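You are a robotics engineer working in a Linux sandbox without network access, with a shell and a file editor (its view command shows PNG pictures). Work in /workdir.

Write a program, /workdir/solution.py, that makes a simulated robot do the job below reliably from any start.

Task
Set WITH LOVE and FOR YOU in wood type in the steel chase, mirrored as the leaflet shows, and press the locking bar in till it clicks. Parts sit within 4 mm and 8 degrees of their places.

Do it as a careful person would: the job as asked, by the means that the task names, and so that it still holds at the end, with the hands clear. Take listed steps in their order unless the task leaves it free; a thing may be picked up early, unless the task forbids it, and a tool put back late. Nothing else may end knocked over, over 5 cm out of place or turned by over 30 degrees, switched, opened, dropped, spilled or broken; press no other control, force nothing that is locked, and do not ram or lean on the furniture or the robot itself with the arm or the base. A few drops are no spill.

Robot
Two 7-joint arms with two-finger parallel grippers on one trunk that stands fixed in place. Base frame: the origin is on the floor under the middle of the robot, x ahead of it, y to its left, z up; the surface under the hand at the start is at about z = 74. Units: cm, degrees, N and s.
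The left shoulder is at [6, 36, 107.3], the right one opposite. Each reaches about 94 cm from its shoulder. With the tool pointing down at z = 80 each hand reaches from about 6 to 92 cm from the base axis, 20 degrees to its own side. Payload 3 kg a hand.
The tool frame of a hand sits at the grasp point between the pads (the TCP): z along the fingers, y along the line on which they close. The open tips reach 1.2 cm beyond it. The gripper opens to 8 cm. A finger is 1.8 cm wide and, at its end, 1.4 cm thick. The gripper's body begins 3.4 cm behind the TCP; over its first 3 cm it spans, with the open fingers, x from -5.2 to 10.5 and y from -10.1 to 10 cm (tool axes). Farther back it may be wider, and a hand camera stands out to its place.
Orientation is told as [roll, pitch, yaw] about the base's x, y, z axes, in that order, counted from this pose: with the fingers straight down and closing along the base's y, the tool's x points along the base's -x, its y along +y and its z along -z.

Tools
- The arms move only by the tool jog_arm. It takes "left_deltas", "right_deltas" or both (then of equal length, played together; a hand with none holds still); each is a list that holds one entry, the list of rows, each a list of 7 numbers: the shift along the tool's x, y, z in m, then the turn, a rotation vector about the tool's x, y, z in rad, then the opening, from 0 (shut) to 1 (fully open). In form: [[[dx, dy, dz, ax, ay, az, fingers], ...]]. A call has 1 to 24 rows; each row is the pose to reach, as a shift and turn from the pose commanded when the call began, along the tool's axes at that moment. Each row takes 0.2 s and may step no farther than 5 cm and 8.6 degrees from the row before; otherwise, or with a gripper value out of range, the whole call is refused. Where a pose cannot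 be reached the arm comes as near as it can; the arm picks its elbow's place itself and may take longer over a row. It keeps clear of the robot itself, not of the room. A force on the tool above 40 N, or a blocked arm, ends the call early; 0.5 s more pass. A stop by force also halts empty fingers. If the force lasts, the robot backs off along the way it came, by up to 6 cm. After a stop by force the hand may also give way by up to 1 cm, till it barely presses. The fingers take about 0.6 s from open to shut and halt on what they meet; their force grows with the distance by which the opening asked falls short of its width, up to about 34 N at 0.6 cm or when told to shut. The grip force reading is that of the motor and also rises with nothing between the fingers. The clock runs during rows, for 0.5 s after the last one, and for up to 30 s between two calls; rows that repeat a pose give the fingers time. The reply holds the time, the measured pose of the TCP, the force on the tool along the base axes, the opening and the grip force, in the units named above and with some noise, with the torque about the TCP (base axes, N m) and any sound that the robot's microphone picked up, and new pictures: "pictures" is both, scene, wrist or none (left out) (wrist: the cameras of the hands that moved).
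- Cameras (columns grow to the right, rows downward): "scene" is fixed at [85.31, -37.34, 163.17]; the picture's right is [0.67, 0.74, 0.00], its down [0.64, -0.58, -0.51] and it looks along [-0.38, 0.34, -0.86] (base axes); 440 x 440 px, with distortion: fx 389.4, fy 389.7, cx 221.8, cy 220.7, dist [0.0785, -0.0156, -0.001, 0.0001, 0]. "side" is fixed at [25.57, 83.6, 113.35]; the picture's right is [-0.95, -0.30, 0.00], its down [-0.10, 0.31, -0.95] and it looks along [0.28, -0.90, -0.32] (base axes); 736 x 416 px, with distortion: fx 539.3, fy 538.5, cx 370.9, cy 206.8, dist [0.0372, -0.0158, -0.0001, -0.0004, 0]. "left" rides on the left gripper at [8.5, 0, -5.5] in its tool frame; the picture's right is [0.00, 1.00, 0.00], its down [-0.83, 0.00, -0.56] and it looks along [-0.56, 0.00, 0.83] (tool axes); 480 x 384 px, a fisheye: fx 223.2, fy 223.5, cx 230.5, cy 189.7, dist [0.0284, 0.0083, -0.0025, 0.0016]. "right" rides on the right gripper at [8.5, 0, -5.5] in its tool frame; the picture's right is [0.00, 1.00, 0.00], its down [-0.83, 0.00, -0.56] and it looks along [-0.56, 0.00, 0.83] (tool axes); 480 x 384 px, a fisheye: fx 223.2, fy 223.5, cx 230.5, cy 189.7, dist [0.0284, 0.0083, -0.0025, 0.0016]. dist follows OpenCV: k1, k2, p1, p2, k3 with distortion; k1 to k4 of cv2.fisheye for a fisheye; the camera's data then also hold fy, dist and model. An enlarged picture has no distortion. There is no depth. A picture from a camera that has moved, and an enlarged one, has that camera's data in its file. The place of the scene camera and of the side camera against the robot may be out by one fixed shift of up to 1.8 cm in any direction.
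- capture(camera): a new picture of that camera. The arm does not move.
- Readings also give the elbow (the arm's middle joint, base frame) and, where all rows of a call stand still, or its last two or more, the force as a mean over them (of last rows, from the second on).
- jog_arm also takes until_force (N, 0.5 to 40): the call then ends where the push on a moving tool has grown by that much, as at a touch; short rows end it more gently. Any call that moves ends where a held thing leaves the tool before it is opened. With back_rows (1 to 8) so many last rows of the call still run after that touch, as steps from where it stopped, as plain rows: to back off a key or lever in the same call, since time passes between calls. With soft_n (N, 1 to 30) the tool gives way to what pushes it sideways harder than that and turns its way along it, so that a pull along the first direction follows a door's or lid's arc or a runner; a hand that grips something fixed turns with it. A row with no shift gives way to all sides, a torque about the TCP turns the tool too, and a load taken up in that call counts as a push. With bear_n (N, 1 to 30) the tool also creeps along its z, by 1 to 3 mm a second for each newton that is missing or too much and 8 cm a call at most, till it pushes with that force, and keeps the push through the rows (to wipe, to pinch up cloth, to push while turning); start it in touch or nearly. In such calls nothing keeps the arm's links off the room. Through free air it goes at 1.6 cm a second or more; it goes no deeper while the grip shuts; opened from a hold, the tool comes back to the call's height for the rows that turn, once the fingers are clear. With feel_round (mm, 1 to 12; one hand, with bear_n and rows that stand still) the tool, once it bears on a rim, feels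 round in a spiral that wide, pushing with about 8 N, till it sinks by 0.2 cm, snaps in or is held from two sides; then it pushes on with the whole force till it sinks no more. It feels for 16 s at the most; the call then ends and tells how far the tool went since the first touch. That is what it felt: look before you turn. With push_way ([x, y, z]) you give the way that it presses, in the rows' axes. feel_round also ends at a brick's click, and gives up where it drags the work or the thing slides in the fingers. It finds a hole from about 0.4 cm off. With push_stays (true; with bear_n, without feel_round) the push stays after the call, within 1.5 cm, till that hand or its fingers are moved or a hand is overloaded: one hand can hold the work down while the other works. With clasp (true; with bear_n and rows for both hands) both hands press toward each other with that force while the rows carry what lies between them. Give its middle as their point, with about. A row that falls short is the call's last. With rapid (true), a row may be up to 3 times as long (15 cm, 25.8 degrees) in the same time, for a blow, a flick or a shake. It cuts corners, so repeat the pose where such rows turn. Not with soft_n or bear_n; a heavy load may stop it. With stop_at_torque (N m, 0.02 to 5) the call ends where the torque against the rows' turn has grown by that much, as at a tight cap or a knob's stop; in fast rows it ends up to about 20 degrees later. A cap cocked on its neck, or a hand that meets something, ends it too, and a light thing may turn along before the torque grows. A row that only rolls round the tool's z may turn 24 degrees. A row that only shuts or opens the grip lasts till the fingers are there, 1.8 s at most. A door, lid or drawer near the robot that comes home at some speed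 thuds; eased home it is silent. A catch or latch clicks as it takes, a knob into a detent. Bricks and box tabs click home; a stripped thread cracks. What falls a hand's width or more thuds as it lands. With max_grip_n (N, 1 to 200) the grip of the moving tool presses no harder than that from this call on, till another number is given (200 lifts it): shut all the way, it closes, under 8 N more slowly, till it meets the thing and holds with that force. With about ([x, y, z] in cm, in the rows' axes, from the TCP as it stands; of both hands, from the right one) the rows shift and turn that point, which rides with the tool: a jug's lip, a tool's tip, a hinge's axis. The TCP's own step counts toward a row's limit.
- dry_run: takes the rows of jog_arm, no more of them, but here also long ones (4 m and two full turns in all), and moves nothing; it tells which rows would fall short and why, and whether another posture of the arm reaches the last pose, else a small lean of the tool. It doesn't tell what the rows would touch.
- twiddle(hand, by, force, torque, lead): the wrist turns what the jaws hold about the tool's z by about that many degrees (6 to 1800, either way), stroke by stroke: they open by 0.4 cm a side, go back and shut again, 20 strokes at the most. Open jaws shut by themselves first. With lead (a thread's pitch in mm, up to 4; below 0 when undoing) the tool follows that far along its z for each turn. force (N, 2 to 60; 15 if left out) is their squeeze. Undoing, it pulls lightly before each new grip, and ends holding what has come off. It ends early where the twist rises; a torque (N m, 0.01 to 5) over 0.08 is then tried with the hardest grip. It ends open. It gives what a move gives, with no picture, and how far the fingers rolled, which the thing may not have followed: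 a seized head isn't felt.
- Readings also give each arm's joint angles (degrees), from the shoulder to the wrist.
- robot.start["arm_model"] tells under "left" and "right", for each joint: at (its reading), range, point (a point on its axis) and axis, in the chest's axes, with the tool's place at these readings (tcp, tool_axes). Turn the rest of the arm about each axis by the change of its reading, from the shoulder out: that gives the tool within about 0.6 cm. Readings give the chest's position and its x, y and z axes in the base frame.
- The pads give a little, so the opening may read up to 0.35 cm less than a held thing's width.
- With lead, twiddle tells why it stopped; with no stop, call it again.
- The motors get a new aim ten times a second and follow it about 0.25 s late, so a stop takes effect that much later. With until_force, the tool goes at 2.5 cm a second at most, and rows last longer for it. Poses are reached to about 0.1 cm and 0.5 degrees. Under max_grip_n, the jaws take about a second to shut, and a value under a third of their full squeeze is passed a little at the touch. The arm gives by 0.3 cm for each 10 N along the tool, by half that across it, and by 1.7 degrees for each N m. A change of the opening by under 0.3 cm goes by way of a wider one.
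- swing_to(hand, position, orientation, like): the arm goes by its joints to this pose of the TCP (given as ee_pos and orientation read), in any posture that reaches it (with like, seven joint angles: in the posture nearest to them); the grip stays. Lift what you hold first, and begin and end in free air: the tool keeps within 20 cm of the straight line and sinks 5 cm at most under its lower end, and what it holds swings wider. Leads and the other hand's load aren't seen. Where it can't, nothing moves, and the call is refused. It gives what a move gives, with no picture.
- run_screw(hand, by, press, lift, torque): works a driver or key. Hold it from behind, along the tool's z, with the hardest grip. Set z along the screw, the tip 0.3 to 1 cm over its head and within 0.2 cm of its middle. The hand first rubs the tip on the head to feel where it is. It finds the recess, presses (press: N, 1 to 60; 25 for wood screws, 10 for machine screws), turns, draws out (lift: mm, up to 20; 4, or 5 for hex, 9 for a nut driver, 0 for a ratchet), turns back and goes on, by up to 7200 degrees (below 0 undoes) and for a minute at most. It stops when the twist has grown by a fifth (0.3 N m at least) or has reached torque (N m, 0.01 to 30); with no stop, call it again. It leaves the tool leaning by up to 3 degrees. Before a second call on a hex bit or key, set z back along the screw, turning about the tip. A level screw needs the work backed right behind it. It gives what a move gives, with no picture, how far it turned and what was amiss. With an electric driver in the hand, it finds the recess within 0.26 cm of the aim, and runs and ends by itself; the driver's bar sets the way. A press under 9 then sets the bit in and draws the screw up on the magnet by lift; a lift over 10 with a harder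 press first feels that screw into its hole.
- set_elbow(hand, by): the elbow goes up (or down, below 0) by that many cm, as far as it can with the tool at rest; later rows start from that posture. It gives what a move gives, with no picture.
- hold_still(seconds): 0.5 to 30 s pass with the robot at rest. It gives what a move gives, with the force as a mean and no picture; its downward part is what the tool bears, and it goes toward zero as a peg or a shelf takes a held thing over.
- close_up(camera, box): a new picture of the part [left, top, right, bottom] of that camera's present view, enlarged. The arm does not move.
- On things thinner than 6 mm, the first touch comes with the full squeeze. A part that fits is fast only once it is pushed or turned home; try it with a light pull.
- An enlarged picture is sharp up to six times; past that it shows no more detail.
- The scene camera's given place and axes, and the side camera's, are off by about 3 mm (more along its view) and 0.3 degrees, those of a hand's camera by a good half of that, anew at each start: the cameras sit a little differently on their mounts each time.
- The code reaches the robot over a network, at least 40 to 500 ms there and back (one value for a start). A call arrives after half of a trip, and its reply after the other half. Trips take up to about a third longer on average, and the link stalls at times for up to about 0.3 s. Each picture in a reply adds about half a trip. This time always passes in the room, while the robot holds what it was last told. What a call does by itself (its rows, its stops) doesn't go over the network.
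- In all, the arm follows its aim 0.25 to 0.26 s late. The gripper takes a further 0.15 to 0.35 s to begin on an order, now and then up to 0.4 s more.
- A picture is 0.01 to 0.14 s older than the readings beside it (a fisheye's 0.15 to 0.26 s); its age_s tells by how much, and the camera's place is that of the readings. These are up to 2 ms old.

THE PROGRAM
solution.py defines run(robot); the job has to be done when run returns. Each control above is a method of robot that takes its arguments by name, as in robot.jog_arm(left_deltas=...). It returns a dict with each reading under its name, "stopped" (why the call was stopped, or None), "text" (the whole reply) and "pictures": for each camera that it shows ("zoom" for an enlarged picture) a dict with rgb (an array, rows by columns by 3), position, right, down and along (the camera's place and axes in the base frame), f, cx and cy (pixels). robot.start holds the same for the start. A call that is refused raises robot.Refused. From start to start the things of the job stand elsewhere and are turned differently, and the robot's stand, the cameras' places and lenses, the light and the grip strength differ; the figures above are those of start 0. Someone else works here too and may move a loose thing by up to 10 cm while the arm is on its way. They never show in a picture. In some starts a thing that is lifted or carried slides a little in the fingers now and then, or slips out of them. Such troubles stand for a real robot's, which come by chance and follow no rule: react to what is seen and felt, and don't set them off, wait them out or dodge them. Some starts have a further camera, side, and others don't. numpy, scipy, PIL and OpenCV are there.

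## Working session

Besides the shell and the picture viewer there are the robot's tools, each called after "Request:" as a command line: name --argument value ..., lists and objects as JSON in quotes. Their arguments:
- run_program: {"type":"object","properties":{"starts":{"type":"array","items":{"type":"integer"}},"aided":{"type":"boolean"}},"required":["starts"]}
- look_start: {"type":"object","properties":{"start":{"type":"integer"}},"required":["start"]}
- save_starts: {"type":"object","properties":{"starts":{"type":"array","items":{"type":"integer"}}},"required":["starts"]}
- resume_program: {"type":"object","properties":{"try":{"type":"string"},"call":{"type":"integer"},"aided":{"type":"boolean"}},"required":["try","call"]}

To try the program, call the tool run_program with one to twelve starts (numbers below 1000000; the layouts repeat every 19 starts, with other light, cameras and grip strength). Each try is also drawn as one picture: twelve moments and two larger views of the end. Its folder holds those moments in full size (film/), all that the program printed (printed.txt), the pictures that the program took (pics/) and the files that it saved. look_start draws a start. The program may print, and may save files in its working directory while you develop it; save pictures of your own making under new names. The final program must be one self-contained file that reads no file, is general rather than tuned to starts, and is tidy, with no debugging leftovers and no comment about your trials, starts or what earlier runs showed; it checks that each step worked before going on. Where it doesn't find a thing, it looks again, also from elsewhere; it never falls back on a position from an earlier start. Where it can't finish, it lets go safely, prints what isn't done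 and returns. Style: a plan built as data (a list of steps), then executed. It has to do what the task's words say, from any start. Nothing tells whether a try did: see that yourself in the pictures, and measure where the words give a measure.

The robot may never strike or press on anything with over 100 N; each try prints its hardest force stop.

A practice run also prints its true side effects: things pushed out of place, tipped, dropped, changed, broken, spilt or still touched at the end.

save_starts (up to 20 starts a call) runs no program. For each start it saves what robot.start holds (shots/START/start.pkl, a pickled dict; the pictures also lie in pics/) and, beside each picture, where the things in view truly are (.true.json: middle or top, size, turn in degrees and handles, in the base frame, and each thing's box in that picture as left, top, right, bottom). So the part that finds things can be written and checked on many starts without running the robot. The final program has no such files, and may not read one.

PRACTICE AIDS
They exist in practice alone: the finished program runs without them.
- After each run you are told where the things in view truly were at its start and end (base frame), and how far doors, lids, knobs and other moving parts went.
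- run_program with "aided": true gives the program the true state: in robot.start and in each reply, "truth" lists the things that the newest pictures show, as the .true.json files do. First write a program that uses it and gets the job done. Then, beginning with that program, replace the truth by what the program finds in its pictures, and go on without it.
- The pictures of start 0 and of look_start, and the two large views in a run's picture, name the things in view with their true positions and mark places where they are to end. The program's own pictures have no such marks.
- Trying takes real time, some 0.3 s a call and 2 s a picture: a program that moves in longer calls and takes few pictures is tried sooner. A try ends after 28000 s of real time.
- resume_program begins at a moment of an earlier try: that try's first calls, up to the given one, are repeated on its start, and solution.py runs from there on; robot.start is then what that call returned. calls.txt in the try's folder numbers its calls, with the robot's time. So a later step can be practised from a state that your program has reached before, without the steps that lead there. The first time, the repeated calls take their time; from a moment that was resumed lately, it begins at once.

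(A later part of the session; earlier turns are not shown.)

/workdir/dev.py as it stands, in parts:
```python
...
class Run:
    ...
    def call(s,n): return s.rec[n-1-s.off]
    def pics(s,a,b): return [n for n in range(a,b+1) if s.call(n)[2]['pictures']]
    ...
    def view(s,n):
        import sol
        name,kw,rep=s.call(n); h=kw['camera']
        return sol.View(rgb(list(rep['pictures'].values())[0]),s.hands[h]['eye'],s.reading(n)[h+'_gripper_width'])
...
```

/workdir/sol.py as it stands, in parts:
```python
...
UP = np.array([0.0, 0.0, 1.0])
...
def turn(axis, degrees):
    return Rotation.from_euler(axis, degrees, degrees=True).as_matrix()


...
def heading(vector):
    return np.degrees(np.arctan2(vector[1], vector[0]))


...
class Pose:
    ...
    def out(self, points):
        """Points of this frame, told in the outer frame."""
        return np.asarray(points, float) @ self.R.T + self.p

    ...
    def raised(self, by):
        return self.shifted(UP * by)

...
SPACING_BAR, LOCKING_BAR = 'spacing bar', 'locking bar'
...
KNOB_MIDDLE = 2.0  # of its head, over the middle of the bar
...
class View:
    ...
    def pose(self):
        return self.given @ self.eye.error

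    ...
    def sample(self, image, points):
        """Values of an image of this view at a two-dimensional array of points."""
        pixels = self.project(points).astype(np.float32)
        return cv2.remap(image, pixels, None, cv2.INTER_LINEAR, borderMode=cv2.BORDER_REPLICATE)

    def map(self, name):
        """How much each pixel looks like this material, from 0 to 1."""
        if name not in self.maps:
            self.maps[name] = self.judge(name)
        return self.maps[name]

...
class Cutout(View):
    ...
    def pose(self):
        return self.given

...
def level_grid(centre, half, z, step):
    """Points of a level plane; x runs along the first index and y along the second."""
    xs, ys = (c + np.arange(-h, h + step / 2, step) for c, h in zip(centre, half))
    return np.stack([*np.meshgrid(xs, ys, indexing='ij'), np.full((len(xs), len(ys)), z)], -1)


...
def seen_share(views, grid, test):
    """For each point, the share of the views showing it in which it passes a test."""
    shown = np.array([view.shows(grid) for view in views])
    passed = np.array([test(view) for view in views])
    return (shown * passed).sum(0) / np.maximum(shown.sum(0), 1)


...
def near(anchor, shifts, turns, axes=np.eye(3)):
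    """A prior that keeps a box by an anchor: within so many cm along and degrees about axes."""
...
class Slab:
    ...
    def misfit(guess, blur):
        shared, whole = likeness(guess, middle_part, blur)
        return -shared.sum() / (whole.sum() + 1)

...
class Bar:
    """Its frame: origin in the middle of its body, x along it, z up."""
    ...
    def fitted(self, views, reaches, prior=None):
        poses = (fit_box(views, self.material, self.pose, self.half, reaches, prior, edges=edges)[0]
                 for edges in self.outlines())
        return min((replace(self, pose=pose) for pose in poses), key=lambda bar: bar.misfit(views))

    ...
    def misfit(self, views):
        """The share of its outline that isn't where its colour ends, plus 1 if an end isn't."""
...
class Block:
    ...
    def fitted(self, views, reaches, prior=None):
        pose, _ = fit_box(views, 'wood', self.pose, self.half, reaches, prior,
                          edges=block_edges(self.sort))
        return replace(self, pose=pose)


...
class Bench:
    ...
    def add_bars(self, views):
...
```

```bash
cd /workdir; cat src/l_set.py; cat dbg.py
```

```text
# ---------------------------------------------------------------- the job

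@dataclass
class Step:
    """A part and its place in the chase's frame."""
    sort: str
    x: float
    y: float = 0.0
    ends_line: bool = False

    @property
    def aside(self):
        """How far beside its place the part is brought in, so as not to pass over the type."""
        return {SPACING_BAR: 0.0, LOCKING_BAR: 2.0}.get(self.sort, 2.8 * np.sign(self.x))

    def places(self, chase, thing):
        """The poses in which a thing is home."""
        home = np.array([self.x, self.y, thing.half[2] - CHASE_DEPTH])
        return [chase @ Pose(home, turn('z', -90) @ alike) for alike in look_alikes(thing)]

    def is_met_by(self, chase, thing):
        """The far line may stand out a little: the locking bar pushes it home."""
        play, askew = (FAR_PLAY, 13) if self.x == FAR_LINE else ((0, 0), 7)
        for place in self.places(chase, thing) if thing.sort == self.sort else ():
            off = (thing.pose.p - place.p) @ chase.R
            off[0] -= np.clip(off[0], *play)
            if np.linalg.norm(off) < 0.38 and angle_between(thing.pose.R, place.R) < askew:
                return True
        return False

    def holds(self):
        """Where the tool may be when the part is home: offset, height over the bed, and yaw."""
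        if self.sort == SPACING_BAR:
            return [(np.array([0, -along * np.sign(yaw), 0]), 1.5, yaw)
                    for along in (1, 2.5, -1, 4, -3) for yaw in (90, -90)]
        if self.sort == LOCKING_BAR:
            return [(np.array([0.25, 0, 0]), 2.75, yaw) for yaw in (0, 180)]
        off_neighbour = max(0, FINGER_WIDTH / 2 + 0.25 - body_half(self.sort)[0])
        return [(np.array([0, off_neighbour, 0]), 2.6, yaw) for yaw in (90, -90)]


def line(sorts, x):
    """The steps for a line. Seen from the robot it runs from right to left, as type does."""
    widths = np.array([2 * body_half(sort)[0] for sort in sorts])
    gap = (2 * CHASE_INSIDE[1] - widths.sum()) / (len(sorts) + 1)
    middles = np.cumsum(widths + gap) - widths / 2 - CHASE_INSIDE[1]
    return [Step(sort, x, y, y == middles[-1]) for sort, y in zip(sorts, middles)]


PLAN = [
    Step(SPACING_BAR, NOTCH_X),
    *line([*'WITH', SPACE, *'LOVE'], FAR_LINE),
    *line([HEART, *'FOR', SPACE, *'YOU', HEART], NEAR_LINE),
    Step(LOCKING_BAR, LOCKING_X),
]
WANTED = {step.sort for step in PLAN} - BARS.keys()


class Typesetter(Looker):
    def __init__(self, robot):
        super().__init__(robot)
        self.troubles = Trouble, robot.Refused
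        self.begun = []     # the steps that have been tried
        self.setbacks = []  # the step at which each came
        self.is_locked = False

    def is_home(self, thing, steps):
        if thing.sort == LOCKING_BAR:
            return self.is_locked and PLAN[-1] in steps
        return any(step.is_met_by(self.bench.chase, thing) for step in steps)

    def open_steps(self):
        things = self.bench.things if self.bench else []
        return [step for step in PLAN if not any(self.is_home(thing, [step]) for thing in things)]

    def loose(self):
        return [thing for thing in self.bench.things if not self.is_home(thing, PLAN)]

    def strays(self):
        """What lies in or on the chase without being at home there, the uppermost first."""
        return sorted((thing for thing in self.loose() if thing in self.bench.in_chase()),
                      key=lambda thing: -thing.pose.p[2])

    def choose(self, sort):
        """The loose thing that is most likely of this sort and the least trouble."""
        def doubt(thing):
            rivals = [rival.sort for rival in thing.rivals]
            if thing.sort == sort:
                return bool(rivals) + 0.5 * (thing.pose.R[2, 2] < 0.99)
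            return 2 if sort in rivals else np.inf

        def study_the_like():
            for thing in self.loose():
                if sort in SORTS and thing.sort in SORTS and not thing.is_studied:
                    is_as_wide = abs(thing.half[0] - body_half(sort)[0]) < 0.16
                    if is_as_wide and thing in self.bench.things:
                        self.study(thing)

        for search in (lambda: None, self.survey, study_the_like):
            search()
            best = min(self.loose(), key=doubt, default=None)
            if best and doubt(best) < np.inf:
                return best
        lying = [thing for thing in self.loose() if not thing.upright and sort in SORTS]
        if not lying:
            raise Trouble(f'no {sort} was found')
        return min(lying, key=lambda thing: abs(thing.half[0] - body_half(sort)[0]))

    def first_in_reach(self, carries):
        return next((carry for carry in itertools.islice(carries, 12)
                     if self.reaches(carry.hand, carry.stops())), None)

    def pick(self, carry):
        hand, thing = carry.hand, carry.thing
        hand.opening = carry.opening
        self.travel(hand, away(carry.take, HOVER))
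        if not self.confirm(hand, thing):
            self.study(thing)
            return False
        if not fit_fingers(self.bench, carry, slack=0.07):
            return False
        hand.opening, take = carry.opening, carry.take
        if not hand.can_follow(carry.stops()):
            hand.awkward.append(take)
            return False
        hand.settle(away(take, 2.2))
        is_stopped = all(hand.feel(take) for _ in range(2))
        if is_stopped and np.linalg.norm(hand.pose.p - take.p) > 0.25:
            hand.awkward.append(take)
            raise Trouble(f'the fingers met something on the way to the {thing.sort}')
        hand.settle(take)
        hand.set_opening(0)
        hand.jog_still(2)
        if not width_along(thing, carry.load.R[1]) - 0.45 < hand.width < carry.opening - 0.2:
            hand.set_opening(carry.opening)
            raise Trouble(f'the fingers did not get hold of the {thing.sort}')
        self.bench.things.remove(thing)
        missed = hand.pose.into(take.p) * (1, 0, 1)
        hand.load, hand.origin = replace(thing, pose=carry.load.shifted(missed)), thing.pose
        hand.move(away(take, 1.5), away(take, HOVER), step=1.5)
        return True

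    def let_go(self, hand, opening):
        """Opens the fingers and lifts them clear. Gives the thing as it was left."""
        thing, hand.load = hand.held(), None
        self.bench.things.append(thing)
        hand.set_opening(hand.width - 0.4)  # eases the grip first
        hand.set_opening(opening)
        hand.move(away(hand.aim, 2), step=0.6)
        hand.move(away(hand.aim, HOVER - 2))
        return thing

    def put_down(self, hand, target):
        """Puts the load down on the mat and looks how it has come to lie."""
        self.travel(hand, (target @ hand.load.pose.inverse()).raised(HOVER - 1))
        hand.move((target @ hand.load.pose.inverse()).raised(2.5))
        hand.feel(hand.aim.raised(-3.2), force=2.5)
        thing = self.let_go(hand, hand.width + 1.2)
        if thing.sort in BARS:
            self.bench.things.remove(thing)  # the next survey finds it
        else:
            for block in self.study(thing):
                block.stagings = thing.stagings + 1

    def way_to_stage(self, thing):
        """A carry that brings a thing into the open, and face up if that can be done as well."""
        hands = self.hands_for(thing.pose.p)
        sure_of_face = all(rival.pose.R[:, 2] @ thing.pose.R[:, 2] > 0.8 for rival in thing.rivals)
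        for flip in (True, False):
            if not flip or not thing.upright and (sure_of_face or thing.stagings):
                carry = self.first_in_reach(staging_carries(self.bench, hands, thing, flip))
                if carry:
                    return carry
        return None

    def draw_out(self, bar):
        """Bears on the spacing bar with shut fingers and draws it to where it can be taken."""
        hand = self.hands_for(bar.pose.p)[0]
        way = next(ways_to_draw(self.bench, self.hands, bar, PLAN[0]), None)
        overs = [Pose(bar.pose.p + UP * HOVER, tool_axes(heading(bar.pose.R[:, 0]) + side))
                 for side in (90, -90)]
        hand.opening = 0
        if way is None or not self.stand_at(hand, sorted(overs, key=lambda p: abs(hand.twist(p)))):
            return False
        self.confirm(hand, bar)
        top = Pose(bar.pose.p + UP * (bar.half[2] + TIP), hand.aim.R)
        hand.settle(top.raised(1.5))
        if not hand.feel(top.raised(-0.5)):
            raise Trouble(f'the {bar.sort} was not felt')
        start = hand.aim
        hand.jog([start] * 4 + hand.path(start, [start.shifted(way)], step=0.25), bear_n=6)
        hand.move(hand.aim.raised(HOVER - 2), step=0.6)
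        bar.pose = bar.pose.shifted(way)
        self.confirm(hand, bar)
        return True

    def stage(self, thing):
        """Brings a thing into the open or, if that can't be done, one of its neighbours."""
        def distance(other):
            return box_distance(other.pose.p, thing.pose, thing.half)

        if thing.sort == SPACING_BAR and self.draw_out(thing):
            return
        may_help = thing.sort in SORTS or not thing.upright or thing in self.strays()
        for other in sorted(self.loose(), key=distance):
            in_the_way = other.sort in WANTED and distance(other) < 6 and not other.stagings
            if in_the_way or other is thing and may_help:
                carry = self.way_to_stage(other)
                if carry:
                    if self.pick(carry):
                        self.put_down(carry.hand, carry.target)
                    return
        raise Trouble(f'there is no way to take hold of the {thing.sort}')

    def fetch(self, step):
        """Gets the part of a step into a hand, held so that it can go in."""
        for _ in range(8):
            chosen = [] if self.strays() else [self.choose(step.sort)]
            thing, *more = self.strays() or chosen
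            carry = not more and thing.sort == step.sort and self.first_in_reach(
                setting_carries(self.bench, self.hands_for(thing.pose.p), thing, step))
            if not carry:
                self.stage(thing)
            elif self.pick(carry):
                return carry
        raise Trouble(f'the {step.sort} could not be taken up the right way')

    def over(self, carry, x, y, z, yaw=0.0):
        """The tool's pose that has the load at an offset from its place, in the chase's axes."""
        place = carry.target.shifted(self.bench.chase.R @ (x, y, z))
        return Pose(place.p, turn('z', yaw) @ place.R) @ carry.hand.load.pose.inverse()

    def height(self, carry):
        """How high the load is over its place."""
        return carry.hand.held().pose.p[2] - carry.target.p[2]

    def bring_over(self, step, carry):
        """Brings the load near its place, and from there checks it and the chase."""
        hand = carry.hand
        self.travel(hand, self.over(carry, step.aside, 0, HOVER - 1.5))
        self.look_in_hand(hand)
        if step not in self.setbacks and step.sort != LOCKING_BAR:  # else it has just been seen
            if not shows_chase(hand.capture(), self.bench.chase, [*self.bench.things, hand.held()]):
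                raise Trouble('the chase is not where it was')

    def wiggle(self, carry, y, offsets, depth):
        """Bears lightly on the load and works it about till it is down to a depth."""
        hand = carry.hand
        for first in range(0, len(offsets), 4):
            level = self.height(carry)
            if depth < level < 2 * CHASE_DEPTH:
                hand.jog([self.over(carry, dx, y + dy, level, yaw)
                          for dx, dy, yaw in offsets[first:first + 4] for _ in range(2)], bear_n=4)
        if 0.15 < self.height(carry) < 2 * CHASE_DEPTH:
            hand.jog([self.over(carry, 0, y, self.height(carry))] * 6, bear_n=7)
        if self.height(carry) > BELOW_RIM:
            raise Trouble(f'the {hand.load.sort} does not go down into the chase')

    def leave_in_place(self, step, hand, opening):
        """Lets go of the load and checks that it sits in its place."""
        thing = self.let_go(hand, opening)
        is_seen = self.bench.measure(thing, self.close_views(hand, thing))
        if not is_seen and thing.sort in BARS:
            self.bench.things.remove(thing)
        if not is_seen or not step.is_met_by(self.bench.chase, thing):
            raise Trouble(f'the {thing.sort} does not sit in its place')

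    def lay_spacing_bar(self, step, carry):
        hand = carry.hand
        self.bring_over(step, carry)
        hand.settle(self.over(carry, 0, 0, 1.7), 0.04)
        hand.feel(self.over(carry, 0, 0, -0.3), step=0.1)
        self.wiggle(carry, 0, spiral(0.25, 0.25, 0.8, 96), depth=0.25)
        self.leave_in_place(step, hand, 3.0)

    def set_block(self, step, carry):
        """Comes down a little aside of the neighbour, and then closes up to it."""
        hand, ledge = carry.hand, CHASE_DEPTH + 0.2
        self.bring_over(step, carry)
        ahead = carry.target.p + self.bench.chase.R @ (0, hand.load.half[0] + 0.6, 1)
        gap = 0.5 * (self.bench.room(ahead[None]) > 0.3)
        aside, entry = -0.15 * (step.x < 0), -0.12 if step.ends_line else gap
        hand.settle(self.over(carry, aside, gap, 3.1))
        if not hand.feel(self.over(carry, aside, gap, ledge)):
            hand.feel(self.over(carry, 0, entry, ledge), force=8, step=0.15)
            hand.feel(self.over(carry, 0, entry, -0.3), step=0.15)
        self.wiggle(carry, entry, spiral(0.25, 0.25, 0, 40), depth=BELOW_RIM)
        hand.feel(self.over(carry, 0, 0, self.height(carry) + 0.04), force=8, step=0.1)
        self.leave_in_place(step, hand, BLOCK_DEPTH + 0.4)

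    def lock(self, step, carry):
        """Comes down behind the far line, pushes that home with the bar, and presses the bar in."""
        hand, ledge = carry.hand, CHASE_DEPTH + 0.25
        self.bring_over(step, carry)
        hand.settle(self.over(carry, step.aside, 0, 2.9))
        if hand.feel(self.over(carry, step.aside, 0, ledge)):
            raise Trouble(f'the {step.sort} met something on its way down')
        hand.feel(self.over(carry, -0.08, 0, ledge), force=4, step=0.12)
        for block in self.bench.in_chase():
            stands_out = self.bench.chase.into(block.pose.p)[0] - FAR_LINE - FAR_PLAY[0]
            block.pose = block.pose.shifted(-self.bench.chase.R[:, 0] * max(stands_out, 0))
        hand.settle(self.over(carry, 0, 0, ledge), 0.04)
        hand.heard = None
        hand.feel(self.over(carry, 0, 0, -0.3), step=0.1)
        self.wiggle(carry, 0, spiral(0.15, 0.25, 0.6, 48), depth=0.6)
        for force in (15, 22, 30, 30):
            if hand.heard in (None, 'pop'):
                hand.jog([hand.aim] * 8, bear_n=force)
        if hand.heard in (None, 'pop'):
            raise Trouble(f'the {step.sort} did not click')
        self.is_locked = True
        hand.jog([hand.aim] * 4, bear_n=3)
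        self.let_go(hand, 3.5)

    def carry_out(self, step):
        self.begun.append(step)
        if step.sort == LOCKING_BAR:
            self.inspect_form()
            if self.open_steps() != [step]:
                raise Trouble('a block has come out of its place')
        actions = {SPACING_BAR: self.lay_spacing_bar, LOCKING_BAR: self.lock}
        actions.get(step.sort, self.set_block)(step, self.fetch(step))
        for hand in self.hands:
            hand.awkward.clear()

    def put_aside(self, hand):
        """Puts the load on a free spot of the mat, or else back where it lay."""
        thing = hand.held()
        carry = Carry(hand, thing, hand.load.pose.inverse(), hand.load.pose, None, hand.width)
        flat = least_turn(nearest_axis(thing.pose.R, UP), UP) @ thing.pose.R
        for axes, spot in itertools.product((flat, hand.origin.R), free_spots(self.bench, thing)):
            if fit_landing(self.bench, carry, axes, [spot]) and hand.can_follow(carry.stops()[-2:]):
                return self.put_down(hand, carry.target)
        return self.put_down(hand, hand.origin)

    def clear_hands(self):
        """Lifts the hands off whatever they were at, and puts down what they hold."""
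        for hand in self.hands:
            if self.room(hand, hand.aim) < 1.5:
                hand.move(away(hand.aim, 4), step=0.6)
            if hand.load:
                self.put_aside(hand)

    def look_into_place(self, step):
        """Finds out whether the block of a step has fallen into its place."""
        bench, block = self.bench, Block(step.sort, None)
        hand, block.pose = self.hands_for(bench.chase.p)[0], step.places(bench.chase, block)[0]
        is_vacant = bench.room(block.pose.p[None]) > 0.3
        if is_vacant and self.stand_by_chase(hand, (3, step.y * hand.side, 9), 0):
            is_seen = bench.measure(block, self.close_views(hand, block))
            if is_seen and step.is_met_by(bench.chase, block):
                bench.things.append(block)

    def take_stock(self):
        """Finds out, with empty hands, where everything is."""
        if not self.bench:
            self.find_fixtures()
        self.clear_hands()
        if self.bench.mat:
            views = self.check_chase()
            self.inspect_form()
            self.bench.add_rider(views)
        else:
            self.measure_chase()
        for step in self.open_steps():
            if step in self.begun and step.sort in SORTS:
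                self.look_into_place(step)
        self.survey()

    def work(self):
        """Carries out the first open step till none is left, taking stock after each setback."""
        stock_is_due = True
        while not self.is_locked:
            try:
                if stock_is_due:
                    self.take_stock()
                    stock_is_due = False
                self.carry_out(self.open_steps()[0])
            except self.troubles as trouble:
                print(f'Trouble: {trouble}.')
                stock_is_due = True
                self.setbacks += self.open_steps()[:1]
                if any(self.setbacks.count(step) > MOST_SETBACKS for step in self.setbacks):
                    return
        self.inspect_form()

    def leave_off(self):
        """Ends with the hands empty and clear."""
        for hand in self.hands:
            with contextlib.suppress(*self.troubles):
                self.clear_hands()
            if hand.load:
                with contextlib.suppress(*self.troubles):
                    hand.feel(hand.aim.raised(TABLE_HEIGHT - hand.aim.p[2]))
                    self.let_go(hand, hand.width + 1.2)
            with contextlib.suppress(*self.troubles):
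                self.park(hand)


def spiral(x, y, yaw, count):
    """Offsets that swing wider and wider in x, y and yaw, each at its own pace."""
    paces, swings = np.array([1.3, 0.47, 0.8]), np.array([x, y, yaw])
    return [(0.25 + 0.75 * k / count) * swings * np.sin(paces * k) for k in range(1, count + 1)]


def run(robot):
    setter = Typesetter(robot)
    for part in (setter.work, setter.leave_off):
        try:
            part()
        except setter.troubles as trouble:
            print(f'Stopped: {trouble}.')
        if not setter.bench:
            break
    left = [step.sort for step in setter.open_steps()]
    print(f'Not in place: {", ".join(left)}.' if left else 'Both lines are set and locked.')
# ---- development wrapper
import pickle as _pk, time as _tm, traceback as _tb, base64 as _b64, zlib as _zl
np.set_printoptions(precision=2, suppress=True, linewidth=200)
_S = dict(n=0, t=0.0, rec=[], log=None, setter=None, depth=0)
def LOG(*a):
    if _S['log'] is None: _S['log'] = open('log.txt', 'w')
    print(f"[{_S['n']:4d} {_S['t']:6.1f}]" + ' ' * _S['depth'], *a, file=_S['log'], flush=True)
def _plain(o):
    if isinstance(o, Hand): return {'__c': 'HandState', **{k: _plain(v) for k, v in o.__dict__.items() if k in ('aim', 'opening', 'load', 'eye', 'name')}}
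    if isinstance(o, (Pose, Slab, Bar, Block, Bench, Eye)): return {'__c': type(o).__name__, **{k: _plain(v) for k, v in o.__dict__.items()}}
    if isinstance(o, (list, tuple)): return type(o)(_plain(v) for v in o)
    return o
def _rich(o):
    if isinstance(o, dict) and '__c' in o:
        d = {k: _rich(v) for k, v in o.items() if k != '__c'}
        if o['__c'] == 'HandState': return d
        x = object.__new__(globals()[o['__c']]); x.__dict__.update(d); return x
    if isinstance(o, (list, tuple)): return type(o)(_rich(v) for v in o)
    return o
def _d(o):
    if isinstance(o, (Block, Bar)):
        R = o.pose.R
        return f"{o.sort}@{o.pose.p} tilt{np.degrees(np.arccos(np.clip(R[2,2],-1,1))):.0f} yaw{heading(R[:,0]):.1f}" + (' riv' + ','.join(r.sort + f'({r.pose.R[:,2]@R[:,2]:.0f})' for r in o.rivals) if getattr(o, 'rivals', 0) else '')
    if isinstance(o, Slab): return f'slab@{o.pose.p} {o.half} x{o.pose.R[:,0]}'
    if isinstance(o, Pose): return f'{o.p} yaw{heading(o.R[:,1])-90:.1f} lean{np.degrees(np.arcsin(np.clip(o.R[2,0],-1,1))):.1f} roll{np.degrees(np.arcsin(np.clip(o.R[2,1],-1,1))):.1f}'
    if isinstance(o, Hand): return o.name
    if isinstance(o, Step): return o.sort
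    if isinstance(o, Carry): return f'{o.hand.name} {_d(o.thing)} take {_d(o.take)} open{o.opening:.1f} leave {_d(o.leave)}'
    if isinstance(o, (list, tuple)): return '[' + '; '.join(map(_d, o[:6])) + ']'
    if isinstance(o, (View,)): return 'view'
    return str(o)[:60]
class _Proxy:
    def __init__(s, r): s.r = r; s.start = r.start; s.Refused = r.Refused
    def __getattr__(s, name):
        def call(**kw):
            _S['n'] += 1
            rep = getattr(s.r, name)(**kw)
            _S['t'] = rep.get('t', _S['t'])
            _S['rec'].append((name, kw, {**rep, 'pictures': {k: {a: b for a, b in v.items() if a != 'rgb'} for k, v in rep.get('pictures', {}).items()}}))
            snd = [l for l in rep['text'].split('\n') if any(w in l.lower() for w in ('sound', 'click', 'thud', 'heard'))]
            if snd: LOG('SOUND', snd)
            if name == 'jog_arm' and (rep['stopped'] or len(kw) > 1):
                h = 'left' if 'left_deltas' in kw else 'right'
                LOG('  jog', {k: v for k, v in kw.items() if 'deltas' not in k}, np.array(rep[h + '_ee_pos']), np.array(rep[h + '_orientation']), 'F', np.array(rep[h + '_wrist_force']), 'w', rep[h + '_gripper_width'], (rep['stopped'] or '')[:90])
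            if name == 'dry_run' and 'fall short' in rep['text']: LOG('  dry', rep['text'][:200].replace('\n', ' '))
            return rep
        return call
def _wrap(cls, name, after=None):
    f = getattr(cls, name)
    def g(self, *a, **k):
        LOG('>', name, *map(_d, a)); _S['depth'] += 1
        try: r = f(self, *a, **k)
        except Trouble as e: _S['depth'] -= 1; LOG('!', name, e); raise
        _S['depth'] -= 1
        if after: after(self, r, *a)
        return r
    setattr(cls, name, g)
def _things(self, *a):
    for t in self.bench.things + self.bench.lumps:
        if t not in _S.get('seen', []): LOG('    ', _d(t))
    _S['seen'] = self.bench.things + self.bench.lumps
def _save(name):
    s = _S['setter']; _pk.dump(dict(n=_S['n'], bench=_plain(s.bench), hands=_plain(s.hands)), open(name, 'wb'))
_mis = {}
for _c in (Block, Bar):
    def _m(self, views, _f=_c.misfit):
        r = _f(self, views); _mis['last'] = r; _mis.setdefault('all', []).append(round(float(r), 2)); return r
    _c.misfit = _m
_wrap(Looker, 'find_fixtures', lambda s, r: LOG('chase', _d(s.bench.chase), 'leaflet', _d(s.bench.leaflet)))
_wrap(Looker, 'measure_chase', lambda s, r: LOG('chase', s.bench.chase.p, heading(s.bench.chase.R[:, 0]), [(h.eye.error.p, np.degrees(to_rotvec(h.eye.error.R))) for h in s.hands]))
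_wrap(Looker, 'check_chase', lambda s, r: LOG('chase', s.bench.chase.p, heading(s.bench.chase.R[:, 0])))
def _ar(self, views, _f=Bench.add_rider):
    n = len(self.things); _f(self, views)
    if len(self.things) > n: LOG('RIDER', _d(self.things[-1]))
Bench.add_rider = _ar
_wrap(Looker, 'survey', lambda s, r: (LOG('mat', s.bench.chase.into(s.bench.mat.pose.p), s.bench.mat.half, 'table', s.bench.chase.into(s.bench.table.pose.p), s.bench.table.half), _things(s)))
def _fc(views, chase, things, calibrate=False, _f=fit_chase):
    r = _f(views, chase, things, calibrate)
    if _S['setter'].bench.mat: LOG('chase fit', len(views), r[0].p, round(heading(r[0].R[:, 0]), 2), round(r[1], 3))
    return r
fit_chase = _fc
def _insp(self, _f=Looker.inspect_form):
    was = [(t, t.pose) for t in self.bench.in_chase()]; _mis['all'] = []
    if was: LOG('> inspect')
    _f(self); C = self.bench.chase
    if was: LOG('inspect', '; '.join(f"{t.sort[:2]} " + (f"{(t.pose.p - p.p)[0]:.2f},{(t.pose.p - p.p)[1]:.2f} {wrap(heading(t.pose.R[:,0]) - heading(p.R[:,0])):.0f}" if t in self.bench.things else 'GONE') for t, p in was), 'mf', _mis['all'])
Looker.inspect_form = _insp
_wrap(Looker, 'study', lambda s, r, t: LOG('=', _d(r), f"mf {_mis.get('last',9):.2f}"))
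_wrap(Looker, 'confirm', lambda s, r, h, t: LOG('=', r, _d(t), 'in chase', s.bench.chase.into(t.pose.p), f"mf {_mis.get('last',9):.2f}"))
def _lip(self, step, hand, opening, _f=Typesetter.leave_in_place):
    t = hand.load.sort
    try: _f(self, step, hand, opening)
    finally: LOG('left', t, _d(self.bench.things[-1]), self.bench.chase.into(self.bench.things[-1].pose.p), f"mf {_mis.get('last',9):.2f}")
Typesetter.leave_in_place = _lip
def _lih(self, hand, _f=Looker.look_in_hand):
    a = hand.load.pose; _mis['all'] = []
    try: _f(self, hand)
    finally: LOG('in hand: moved', hand.load.pose.p - a.p, np.degrees(to_rotvec(hand.load.pose.R @ a.R.T)), 'w', hand.width, 'mf', _mis['all'][0], _mis['last'])
Looker.look_in_hand = _lih
_wrap(Typesetter, 'look_into_place', lambda s, r, st: LOG('=', st not in s.open_steps(), _mis['all'][-6:]))
def _meas(self, thing, views, _f=Bench.measure):
    r = _f(self, thing, views)
    if views: thing.misfit(self.isolate(views, thing))
    return r
Bench.measure = _meas
for _n in ('draw_out', 'pick', 'stage', 'put_down', 'clear_hands'): _wrap(Typesetter, _n)
def _wig(self, carry, *a, _f=Typesetter.wiggle, **k):
    LOG('wiggle from', round(self.height(carry), 2), 'at', self.bench.chase.R.T @ (carry.hand.held().pose.p - carry.target.p))
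    r = _f(self, carry, *a, **k); LOG('wiggle ->', r, self.bench.chase.R.T @ (carry.hand.held().pose.p - carry.target.p)); return r
Typesetter.wiggle = _wig
def _carry_out(self, step, _f=Typesetter.carry_out):
    k = [s is step for s in PLAN].index(True); _S['k'] = k
    if k >= STOP_STEP: self.setbacks += [step] * 9; raise Trouble('dev stop')
    if step not in self.setbacks: _save(f'state{k:02d}.pkl')
    LOG('==== STEP', k, step.sort, np.round([step.x, step.y], 2))
    try: return _f(self, step)
    except Trouble as e: LOG('!!', e); raise
Typesetter.carry_out = _carry_out
def _bring(self, step, carry, _f=Typesetter.bring_over):
    _f(self, step, carry)
    if RANDOM_DROPS and 'rng' not in _S:
        rng = _S['rng'] = np.random.default_rng(int(abs(sum(self.left.robot.start['left_ee_pos'])) * 1000))
        for k in rng.choice(RANDOM_DROPS[0], RANDOM_DROPS[1], replace=False):
            DROPS[int(k)] = (PLAN[k].aside * rng.uniform(-0.5, 1), rng.uniform(-2.5, 2.5), 4.5)
        if LOCK_DROP: DROPS[19] = (rng.uniform(-5, 2), rng.uniform(-8, 8), 4.5)
        LOG('DROPS', DROPS)
    at = DROPS.pop(_S['k'], None)
    if at:
        h = carry.hand; h.move(self.over(carry, *at)); LOG('TEST DROP', at)
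        h.opening = 5; h.jog_still(1); h.jog_still(2); lost, h.load = h.load, None
        raise Trouble(f'the {lost.sort} was dropped for a test')
Typesetter.bring_over = _bring
STOP_STEP, RESUME_STATE, DROPS, FILM, RANDOM_DROPS, LOCK_DROP = 99, None, {}, (), None, False
def _film(name):
    f = getattr(Hand, name)
    def g(self, *a, **k):
        r = f(self, *a, **k)
        if _S.get('k') in FILM and _S.get('film') and not _S.get('in_film'):
            self.robot.hold_still(seconds=0.5); self.capture(); LOG('FILM', name, self.pose.p, self.width, self.force)
        return r
    setattr(Hand, name, g)
for _n in ('feel', 'set_opening', 'move'): _film(_n)
def _sb(self, *a, _f=Typesetter.set_block):
    _S['film'] = True
    try: _f(self, *a)
    finally: _S['film'] = False
Typesetter.set_block = _sb
def _init(self, robot, _f=Typesetter.__init__):
    _f(self, robot); _S['setter'] = self
    if RESUME_STATE:
        st = _pk.loads(_zl.decompress(_b64.b64decode(RESUME_STATE))); self.bench = _rich(st['bench']); _S['n'] = st['n']
        for h, d in zip(self.hands, _rich(st['hands'])): h.__dict__.update(d)
        skip = [1]
        self.take_stock = lambda: skip.pop() if skip else Typesetter.take_stock(self)
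Typesetter.__init__ = _init
_run = run
def run(robot):
    t0 = _tm.process_time()
    try: _run(_Proxy(robot))
    except Exception: LOG(_tb.format_exc()); print(_tb.format_exc()[-700:])
    LOG('cpu', _tm.process_time() - t0)
    _pk.dump(({**robot.start, 'pictures': {k: {a: b for a, b in v.items() if a != 'rgb'} for k, v in robot.start['pictures'].items()}}, _S['rec']), open('rec.pkl', 'wb'))
    if _S['setter'] and _S['setter'].bench: _save('state_end.pkl')
```

```bash
cd /workdir; cat dev.py; echo ------; cat t67.py; echo ------; cat t68.py; echo -----; cat t55.py; ls runs | tail -12; ls runs/023_start206 | head -40
```

```text
import json, cv2, numpy as np, glob, sys
sys.path.insert(0,'src')
from explib import proj, rpy, tool
from mont import mont
def load(f):
    c=json.load(open(f.replace('.png','.json')))
    for k in ('position','right','down','along','dist'):
        if k in c: c[k]=np.array(c[k],float)
    c['rgb']=cv2.imread(f)[:,:,::-1].copy()
    return c
def rect(c,x0,x1,y0,y1,z,s):
    # picture as seen from robot: up=+x, left=+y
    X,Y=np.meshgrid(np.arange(x1,x0,-1/s),np.arange(y1,y0,-1/s),indexing='ij')
    uv=proj(c,np.stack([X.ravel(),Y.ravel(),np.full(X.size,z)],1)).reshape(X.shape+(2,)).astype(np.float32)
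    return cv2.remap(c['rgb'],uv[...,0],uv[...,1],cv2.INTER_LINEAR)
def ray(c,u,v):
    d=c['right']*(u-c['cx'])/c['f']+c['down']*(v-c['cy'])/c.get('fy',c['f'])+c['along']; return d/np.linalg.norm(d)
def tri(obs):
    A=np.zeros((3,3));b=np.zeros(3)
    for c,u,v in obs:
        d=ray(c,u,v); M=np.eye(3)-np.outer(d,d); A+=M; b+=M@c['position']
    return np.linalg.solve(A,b)
def survey(s,run='008'):
    import pickle
    d=f'runs/{run}_start{s}'; C,log=pickle.load(open(d+'/log.pkl','rb'))
    fs=sorted(f for f in glob.glob(d+'/pics/*.png') if '/000_' not in f)
    assert len(fs)==len(log)
    return C,[(t,h,f) for (t,h),f in zip(log,fs)]
def truth(s):
    things={}
    for f in glob.glob(f'shots/{s%19}/pics/*.true.json'):
        for t in json.load(open(f))['things']: things[(t['name'],tuple(t['centre']))]=t
    return list(things.values())
def eyes_of(s):
    import pickle, sol
    d=pickle.load(open(f'shots/{s%19}/start.pkl','rb'))
    return {h:sol.Eye(sol.Pose(np.array(d[h+'_ee_pos']),rpy(*d[h+'_orientation'])).inverse()@sol.camera_pose(d['pictures'][h])) for h in ('left','right')}
def views_of(s,pin=False):
    import sol
    C,L=survey(s); E=eyes_of(s)
    V=[]
    for t,h,f in L:
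        v=sol.View(load(f),E[h],8.0); v.tag=t; v.hand=h; v.file=f; V.append(v)
    ch=sol.spot_chase(V[0],76.1)
    for h in E: E[h].tint=sol.mat_colour([v for v in V if v.hand==h and v.tag=='S1f'][0],ch)
    CV=[v for v in V if v.tag[0]=='C']
    ch,q=sol.fit_chase(CV,ch,(0.8,0.6),False)
    ch,q=sol.fit_chase(CV,ch,(0.6,0.5,0.3,0.2,0.12,0.1,0.1),True,*([1e-3] if pin else []))
    return V,ch,q,E

def overlay(v,pose,edges,mat,reach=0.15,k=2):
    import sol
    im=cv2.resize(v.rgb[:,:,::-1],None,fx=k,fy=k,interpolation=cv2.INTER_CUBIC)
    P,A,g=sol.probe(v,mat,pose,edges,reach)
    for p,a,d in zip(P,A,g):
        u=(v.project(p)+.5)*k-.5; w=(v.project(p+a*d)+.5)*k-.5
        cv2.circle(im,tuple(np.round(u).astype(int)),1,(0,255,0),-1); cv2.circle(im,tuple(np.round(w).astype(int)),1,(0,0,255),-1)
    return im
def cached(s):
    import pickle,os,sol
    C,L=survey(s); E=eyes_of(s); f=f'w/cal{s}.pkl'
    if not os.path.exists(f):
        V,ch,q,E=views_of(s,True); pickle.dump((ch.p,ch.R,{h:(e.error.p,e.error.R,e.tint) for h,e in E.items()}),open(f,'wb'))
    p,R,cal=pickle.load(open(f,'rb')); V=[]
    for h,(a,b,t) in cal.items(): E[h].error=sol.Pose(a,b); E[h].tint=t
    for t,h,f in L:
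        v=sol.View(load(f),E[h],8.0); v.tag=t; v.hand=h; v.file=f; V.append(v)
    return V,sol.Pose(p,R),E

def recorded(run):
    """start, list of (name, kwargs, reply) with picture files attached; call n is rec[n-1-offset]"""
    import pickle
    st,rec=pickle.load(open(f'runs/{run}/rec.pkl','rb'))
    fs=sorted((f for f in glob.glob(f'runs/{run}/pics/*.png') if '/000_' not in f),key=lambda f:int(f.split('/')[-1].split('_')[0]))
    ps=[p for r in rec for p in r[2]['pictures'].values()]
    for p,f in zip(ps[::-1],fs[::-1]): p['file']=f
    for k,p in st['pictures'].items(): p['rgb']=np.zeros((384,480,3),np.uint8)
    return st,rec
def rgb(p):
    p['rgb']=cv2.imread(p['file'])[:,:,::-1].copy(); return p
def rich(o):
    import sol
    if isinstance(o, dict) and '__c' in o:
        d = {k: rich(v) for k, v in o.items() if k != '__c'}
        if o['__c'] == 'HandState': return d
        x = object.__new__(getattr(sol,o['__c'])); x.__dict__.update(d); return x
    if isinstance(o, (list, tuple)): return type(o)(rich(v) for v in o)
    return o
def state(run,k):
    import pickle
    s=pickle.load(open(f'runs/{run}/state{k:02d}.pkl' if k!='end' else f'runs/{run}/state_end.pkl','rb'))
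    return s['n'],rich(s['bench']),{h['name']:h for h in rich(s['hands'])}
class Run:
    def __init__(s,run,k='end'):
        s.st,s.rec=recorded(run); n,s.bench,s.hands=state(run,k); s.off=state(run,'end')[0]-len(s.rec)
    def call(s,n): return s.rec[n-1-s.off]
    def pics(s,a,b): return [n for n in range(a,b+1) if s.call(n)[2]['pictures']]
    def reading(s,n):
        while 'left_ee_pos' not in s.call(n)[2]: n-=1
        return s.call(n)[2]
    def file(s,n): return list(s.call(n)[2]['pictures'].values())[0]['file']
    def view(s,n):
        import sol
        name,kw,rep=s.call(n); h=kw['camera']
        return sol.View(rgb(list(rep['pictures'].values())[0]),s.hands[h]['eye'],s.reading(n)[h+'_gripper_width'])
def draw(v,things,k=1):
    im=cv2.resize(v.rgb[:,:,::-1],None,fx=k,fy=k,interpolation=cv2.INTER_CUBIC)
    import sol,itertools
    for t in things:
        for pose,half in t.boxes():
            C=pose.out(sol.box_corners(half))
            if v.pose.into(C)[:,2].min()<1: continue
            for i,j in itertools.combinations(range(8),2):
                if bin(i^j).count('1')==1:
                    U=(v.project(np.linspace(C[i],C[j],12))+.5)*k-.5
                    cv2.polylines(im,[np.round(U.clip(-3000,3000)*16).astype(np.int32)],False,(0,255,0),1,cv2.LINE_AA,4)
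    return im
------
from dev import *
from sol import *
np.set_printoptions(precision=2, suppress=True, linewidth=220)
R=Run('022_start113',19); B=R.bench; T0=[t for t in B.things if t.sort!=LOCKING_BAR]
for a,b in ((1347,1366),(1458,1478),(1479,1501),(1567,1588)):
    B.things=list(T0); wide=[R.view(c) for c in R.pics(a,b) if R.call(c)[0]=='capture']; B.add_bars(wide)
    print(len(wide),[(t.sort,t.pose.p,heading(t.pose.R[:,0]),t.pose.R[2,2],t.misfit(wide)) for t in B.things if t not in T0])
bar=B.things[-1]
class L(Looker):
    def __init__(s): s.bench=B; s.right,s.left=0,1
    def chase_views(s,h): return [] if h else [R.view(c) for c in R.pics(1630,1665) if R.call(c)[0]=='close_up']
L().check_chase(); print(B.chase.p)
# is there a way to stage it?
T=object.__new__(Typesetter); T.bench=B
class Rb: start=R.st
hands=[Hand(Rb,n) for n in ('left','right')]
c=next(staging_carries(B,hands,bar,False),None); print(c and (c.hand.name,c.take.p,c.opening,c.target.p,heading(c.target.R[:,0])))
c=next(setting_carries(B,hands,bar,PLAN[-1]),None); print(c and (c.hand.name,c.take.p,c.opening,c.target.p))
------
"""bars drawn into pictures: t68.py RUN size cols x,y,z,yaw,roll calls..."""
from dev import *
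from sol import *
R=Run(sys.argv[1]); s=int(sys.argv[2]); cols=int(sys.argv[3]); x,y,z,yaw,roll=map(float,sys.argv[4].split(',')); ims=[]
bar=Bar(LOCKING_BAR,Pose(np.array([x,y,z]),turn('z',yaw)@turn('x',roll)))
for a in sys.argv[5:]:
    lo,_,hi=a.partition('-')
    for c in R.pics(int(lo),int(hi or lo)):
        v=R.view(c); im=draw(v,[bar]); k=s/max(im.shape[:2]); im=cv2.resize(im,None,fx=k,fy=k,interpolation=cv2.INTER_AREA)
        o=np.zeros((s,s,3),np.uint8); o[:im.shape[0],:im.shape[1]]=im; cv2.putText(o,str(c),(3,14),0,0.5,(0,255,255),1); ims.append(o)
while len(ims)%cols: ims.append(ims[0]*0)
cv2.imwrite('w/'+sys.argv[1][-3:]+'.png',np.vstack([np.hstack(ims[i:i+cols]) for i in range(0,len(ims),cols)])); print(len(ims))
-----
"""replay a confirm on a block: t55.py RUN STATE call x y"""
from dev import *
from sol import *
np.set_printoptions(precision=2, suppress=True, linewidth=220)
R=Run(sys.argv[1],int(sys.argv[2])); B=R.bench; xy=np.array(sys.argv[4:6],float)
t=min(B.things,key=lambda t:np.linalg.norm(t.pose.p[:2]-xy)); v=R.view(int(sys.argv[3])); print(t.sort,t.pose.p)
was=t.pose; ims=[]
def show():
    part=B.isolate([v],t)[0]; im=draw(part,[t],2); w=cv2.resize((np.dstack([part.map('wood'),part.usable*0.5,part.labels if 0 else t.labels(part)==1])*255).astype(np.uint8),None,fx=2,fy=2,interpolation=cv2.INTER_NEAREST)
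    ims.extend([im,w]); print(t.misfit([part]),t.pose.p)
show(); print(B.measure(t,[v])); show()
cv2.imwrite('w/a.png',np.hstack([cv2.resize(v.rgb[:,:,::-1],(360,360))]+ims[:2]))
022_start203
022_start204
022_start205
022_start48
023_start206
023_start207
023_start208
023_start209
023_start210
023_start211
023_start212
023_start213
calls.txt
film
film.png
log.txt
pics
printed.txt
rec.pkl
solution.py
state00.pkl
state01.pkl
state02.pkl
state03.pkl
state04.pkl
state05.pkl
state06.pkl
state07.pkl
state08.pkl
state09.pkl
state10.pkl
state11.pkl
state12.pkl
state13.pkl
state14.pkl
state15.pkl
state16.pkl
state17.pkl
state18.pkl
state19.pkl
state_end.pkl
```

```bash
cd /workdir; ./lq 023_start206 1160 1275 170 | head -70; echo; ./lq 023_start210 1340 1455 170 | head -60
```

```text
1189 chase [48.3 0.5 76.1] 0.0434125808598407
1214 inspect sp 0.0,0.0 0; W -0.0,-0.0 -0; I 0.8,-0.0 -0; T 1.8,-0.0 -1; H 0.0,0.0 0; sp 0.1,-0.0 0; L 0.0,0.0 -0; O 0.0,-0.0 -0; V 0.0,0.0 0; E 0.0,0.0 0; he -0.0,-0.0 -0; F 
1214 RIDER space@[48.2 -4.1 78.3 ] tilt22 yaw-92
1214 > survey
1234 F@[45.1 -5.7 76.2] yaw-89
1234 O@[45.1 -3.5 76.2] yaw-89
1234 R@[45.1 -1.4 76.2] yaw-89
1234 space@[45.1 0.3 76.2] yaw-89
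1234 Y@[45.1 2.1 76.2] yaw-90
1234 O@[45.1 4.2 76.2] yaw-89
1234 U@[45.3 6.4 76.2] yaw-90
1234 heart@[45.2 8.7 76.2] yaw-89
1234 space@[48.2 -4.1 78.3 ] tilt22 yaw-92
1234 locking bar@[47.4 -4. 76.5] tilt1 yaw90
1234 ==== STEP 19 locking bar [3.4 0. ]
1264 inspect sp 0.0,0.0 0; W 0.0,0.0 -0; I 0.0,0.0 0; T 0.0,0.0 -0; H -0.0,-0.0 -0; sp -0.0,0.1 0; L -0.0,0.0 0; O 0.0,0.0 0; V 0.0,-0.0 0; E 0.0,-0.0 -0; he 0.0,0.0 -0; F 0.0
1266 > pick right locking bar@[47.4 -4. 76.5] tilt1 yaw90 take [47.6 -3.9 78.6] yaw0 open3.2 leave [51.9 0.5 77.9] yaw0
1270 !! the locking bar is not where it was
1270 > check_chase

1371 chase [48.3 -9.4 76.1] -0.1485616413973729
1397 inspect sp 0.0,0.0 0; W -0.0,-0.0 0; I 0.0,-0.0 -0; T 0.0,0.0 -0; H 0.0,-0.0 -0; sp 0.0,-0.0 0; L 0.0,0.0 0; O 0.0,-0.0 0; V -0.0,0.0 -0; E -0.0,0.0 -0; he 0.0,-0.0 0; F 
1397 > survey
1417 heart@[45.4 -1.1 76.2] yaw-89
1417 locking bar@[ 47.9 -14.7 76.7 ] yaw90
1417 ==== STEP 19 locking bar [3.4 0. ]
1446 inspect sp 0.0,0.0 0; W 0.0,-0.0 -0; I -0.0,-0.0 0; T 0.0,-0.0 -0; H -0.0,0.0 0; sp -0.0,-0.0 -0; L -0.0,-0.0 0; O -0.0,0.0 0; V 0.0,0.0 -0; E 0.0,0.0 0; he 0.0,-0.0 -0; 
1447 > pick right locking bar@[ 47.9 -14.7 76.7 ] yaw90 take [ 47.7 -14.7 78.8] yaw-179 open3.2 leave [52.0 -9.5 77.9] yaw-0
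1451 !! the locking bar is not where it was
1451 > check_chase
```

```bash
cd /workdir; cat > t69.py <<'EOF'
from dev import *
from sol import *
np.set_printoptions(precision=2, suppress=True, linewidth=220)
def roll_of(p): 
    ax=turn('z',heading(p.R[:,0])); return np.degrees(np.arctan2(-(p.R[:,2]@ax[:,1]),p.R[2,2]))
for run,(a,b),(c,d) in (('023_start206',(1215,1234),(1268,1270)),('023_start210',(1398,1417),(1449,1451))):
    R=Run(run,19); B=R.bench; B.things=[t for t in B.things if t.sort!=LOCKING_BAR]
    wide=[R.view(k) for k in R.pics(a,b) if R.call(k)[0]=='capture']; close=[R.view(k) for k in R.pics(c,d)]
    B.add_bars(wide); bar=B.things[-1]
    print(run,len(wide),len(close),bar.pose.p,heading(bar.pose.R[:,0]),roll_of(bar.pose),bar.misfit(wide),bar.misfit(close))
    for dz in (0,0.4,0.8):
        sc=[]
        for roll in range(-90,91,15):
            grid=bar.pose.raised(dz).out(level_grid((0,0),(0.4,0.4),KNOB_MIDDLE,0.4)@turn('x',roll).T)
            sc.append(seen_share(wide,grid,lambda v:v.sample(v.map('brass'),grid)).mean())
        print(dz,np.array(sc))
    for roll in (-90,-60,-45,-30,0,30,45,60,90):
        p=Pose(bar.pose.p+UP*0.4,bar.pose.R@turn('x',roll)); ax=turn('z',heading(p.R[:,0]))
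        f=Bar(LOCKING_BAR,p).fitted(wide,(1,0.7,0.5,0.3,0.2),near(p,(2,2,1),(5,5,10),ax))
        g=f.fitted(close,(0.7,0.5,0.3,0.15,0.1),near(f.pose,(.5,.5,.1),(2,1,4),ax))
        grid=f.pose.out(level_grid((0,0),(0.4,0.4),KNOB_MIDDLE,0.4))
        print(roll,f.pose.p,round(roll_of(f.pose)),'mf %.2f'%f.misfit(wide),'knob %.2f'%seen_share(wide,grid,lambda v:v.sample(v.map('brass'),grid)).mean(),'| close',g.pose.p,round(roll_of(g.pose)),'mf %.2f'%g.misfit(close))
EOF
OMP_NUM_THREADS=1 python3 t69.py
```

```text
023_start206 6 3 [47.43 -4.   76.54] 90.09200500788147 0.004753627008294952 0.30747126436781613 1.5454545454545454
0 [0.   0.   0.   0.   0.   0.06 0.3  0.71 0.94 0.74 0.43 0.24 0.12]
0.4 [0.   0.   0.   0.   0.01 0.1  0.27 0.61 0.91 0.86 0.58 0.34 0.21]
0.8 [0.   0.   0.   0.   0.04 0.12 0.23 0.44 0.76 0.91 0.72 0.45 0.29]
-90 [47.34 -4.07 76.69] -101 mf 0.41 knob 0.01 | close [47.62 -4.2  76.72] -102 mf 1.42
-60 [47.48 -3.88 77.13] -43 mf 0.38 knob 0.00 | close [47.59 -3.73 77.15] -43 mf 1.43
-45 [47.44 -3.85 77.  ] -40 mf 0.36 knob 0.00 | close [47.32 -3.81 77.02] -40 mf 0.63
-30 [47.51 -3.85 77.15] -36 mf 0.38 knob 0.01 | close [47.54 -3.76 77.12] -36 mf 1.47
0 [47.43 -4.05 76.54] 0 mf 0.32 knob 0.31 | close [47.35 -4.36 76.58] -1 mf 1.36
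30 [47.5  -3.88 77.01] 39 mf 0.21 knob 0.91 | close [47.42 -3.93 77.2 ] 39 mf 0.21
45 [47.51 -3.86 77.01] 41 mf 0.21 knob 0.87 | close [47.4  -3.94 77.18] 42 mf 0.14
60 [47.52 -3.8  76.96] 55 mf 0.26 knob 0.62 | close [47.29 -3.92 77.02] 55 mf 0.10
90 [47.34 -4.07 76.69] 79 mf 0.41 knob 0.23 | close [47.62 -4.2  76.72] 78 mf 1.42
023_start210 6 3 [ 47.97 -14.79  76.7 ] 90.42230875071081 -0.008314736378482618 0.41954022988505746 1.8703703703703702
0 [0.07 0.33 0.72 0.93 0.67 0.28 0.06 0.   0.   0.   0.   0.   0.  ]
0.4 [0.22 0.58 0.9  0.85 0.51 0.18 0.05 0.01 0.   0.   0.   0.   0.  ]
0.8 [0.48 0.82 0.93 0.67 0.32 0.13 0.04 0.   0.   0.   0.   0.   0.  ]
-90 [ 47.86 -14.8   76.94] -82 mf 0.41 knob 0.26 | close [ 48.17 -14.73  77.  ] -81 mf 0.08
-60 [ 47.85 -14.93  77.13] -53 mf 0.36 knob 0.93 | close [ 47.8  -14.75  77.22] -53 mf 0.00
-45 [ 47.87 -14.84  77.12] -48 mf 0.35 knob 0.92 | close [ 47.81 -14.72  77.2 ] -53 mf 0.00
-30 [ 48.01 -14.9   76.65] -20 mf 0.37 knob 0.39 | close [ 48.05 -14.99  76.71] -15 mf 1.22
0 [ 47.99 -14.81  76.65] -8 mf 0.38 knob 0.13 | close [ 47.93 -15.05  76.63] -10 mf 1.21
30 [ 47.88 -14.71  77.04] 23 mf 0.47 knob 0.00 | close [ 47.43 -15.08  77.09] 24 mf 0.48
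45 [ 47.87 -14.73  77.3 ] 39 mf 0.50 knob 0.00 | close [ 48.26 -14.76  77.27] 39 mf 0.42
60 [ 47.96 -14.71  76.96] 66 mf 0.51 knob 0.00 | close [ 48.25 -14.69  77.02] 66 mf 0.56
90 [ 47.86 -14.8   76.94] 98 mf 0.41 knob 0.00 | close [ 48.17 -14.73  77.  ] 99 mf 0.08
```

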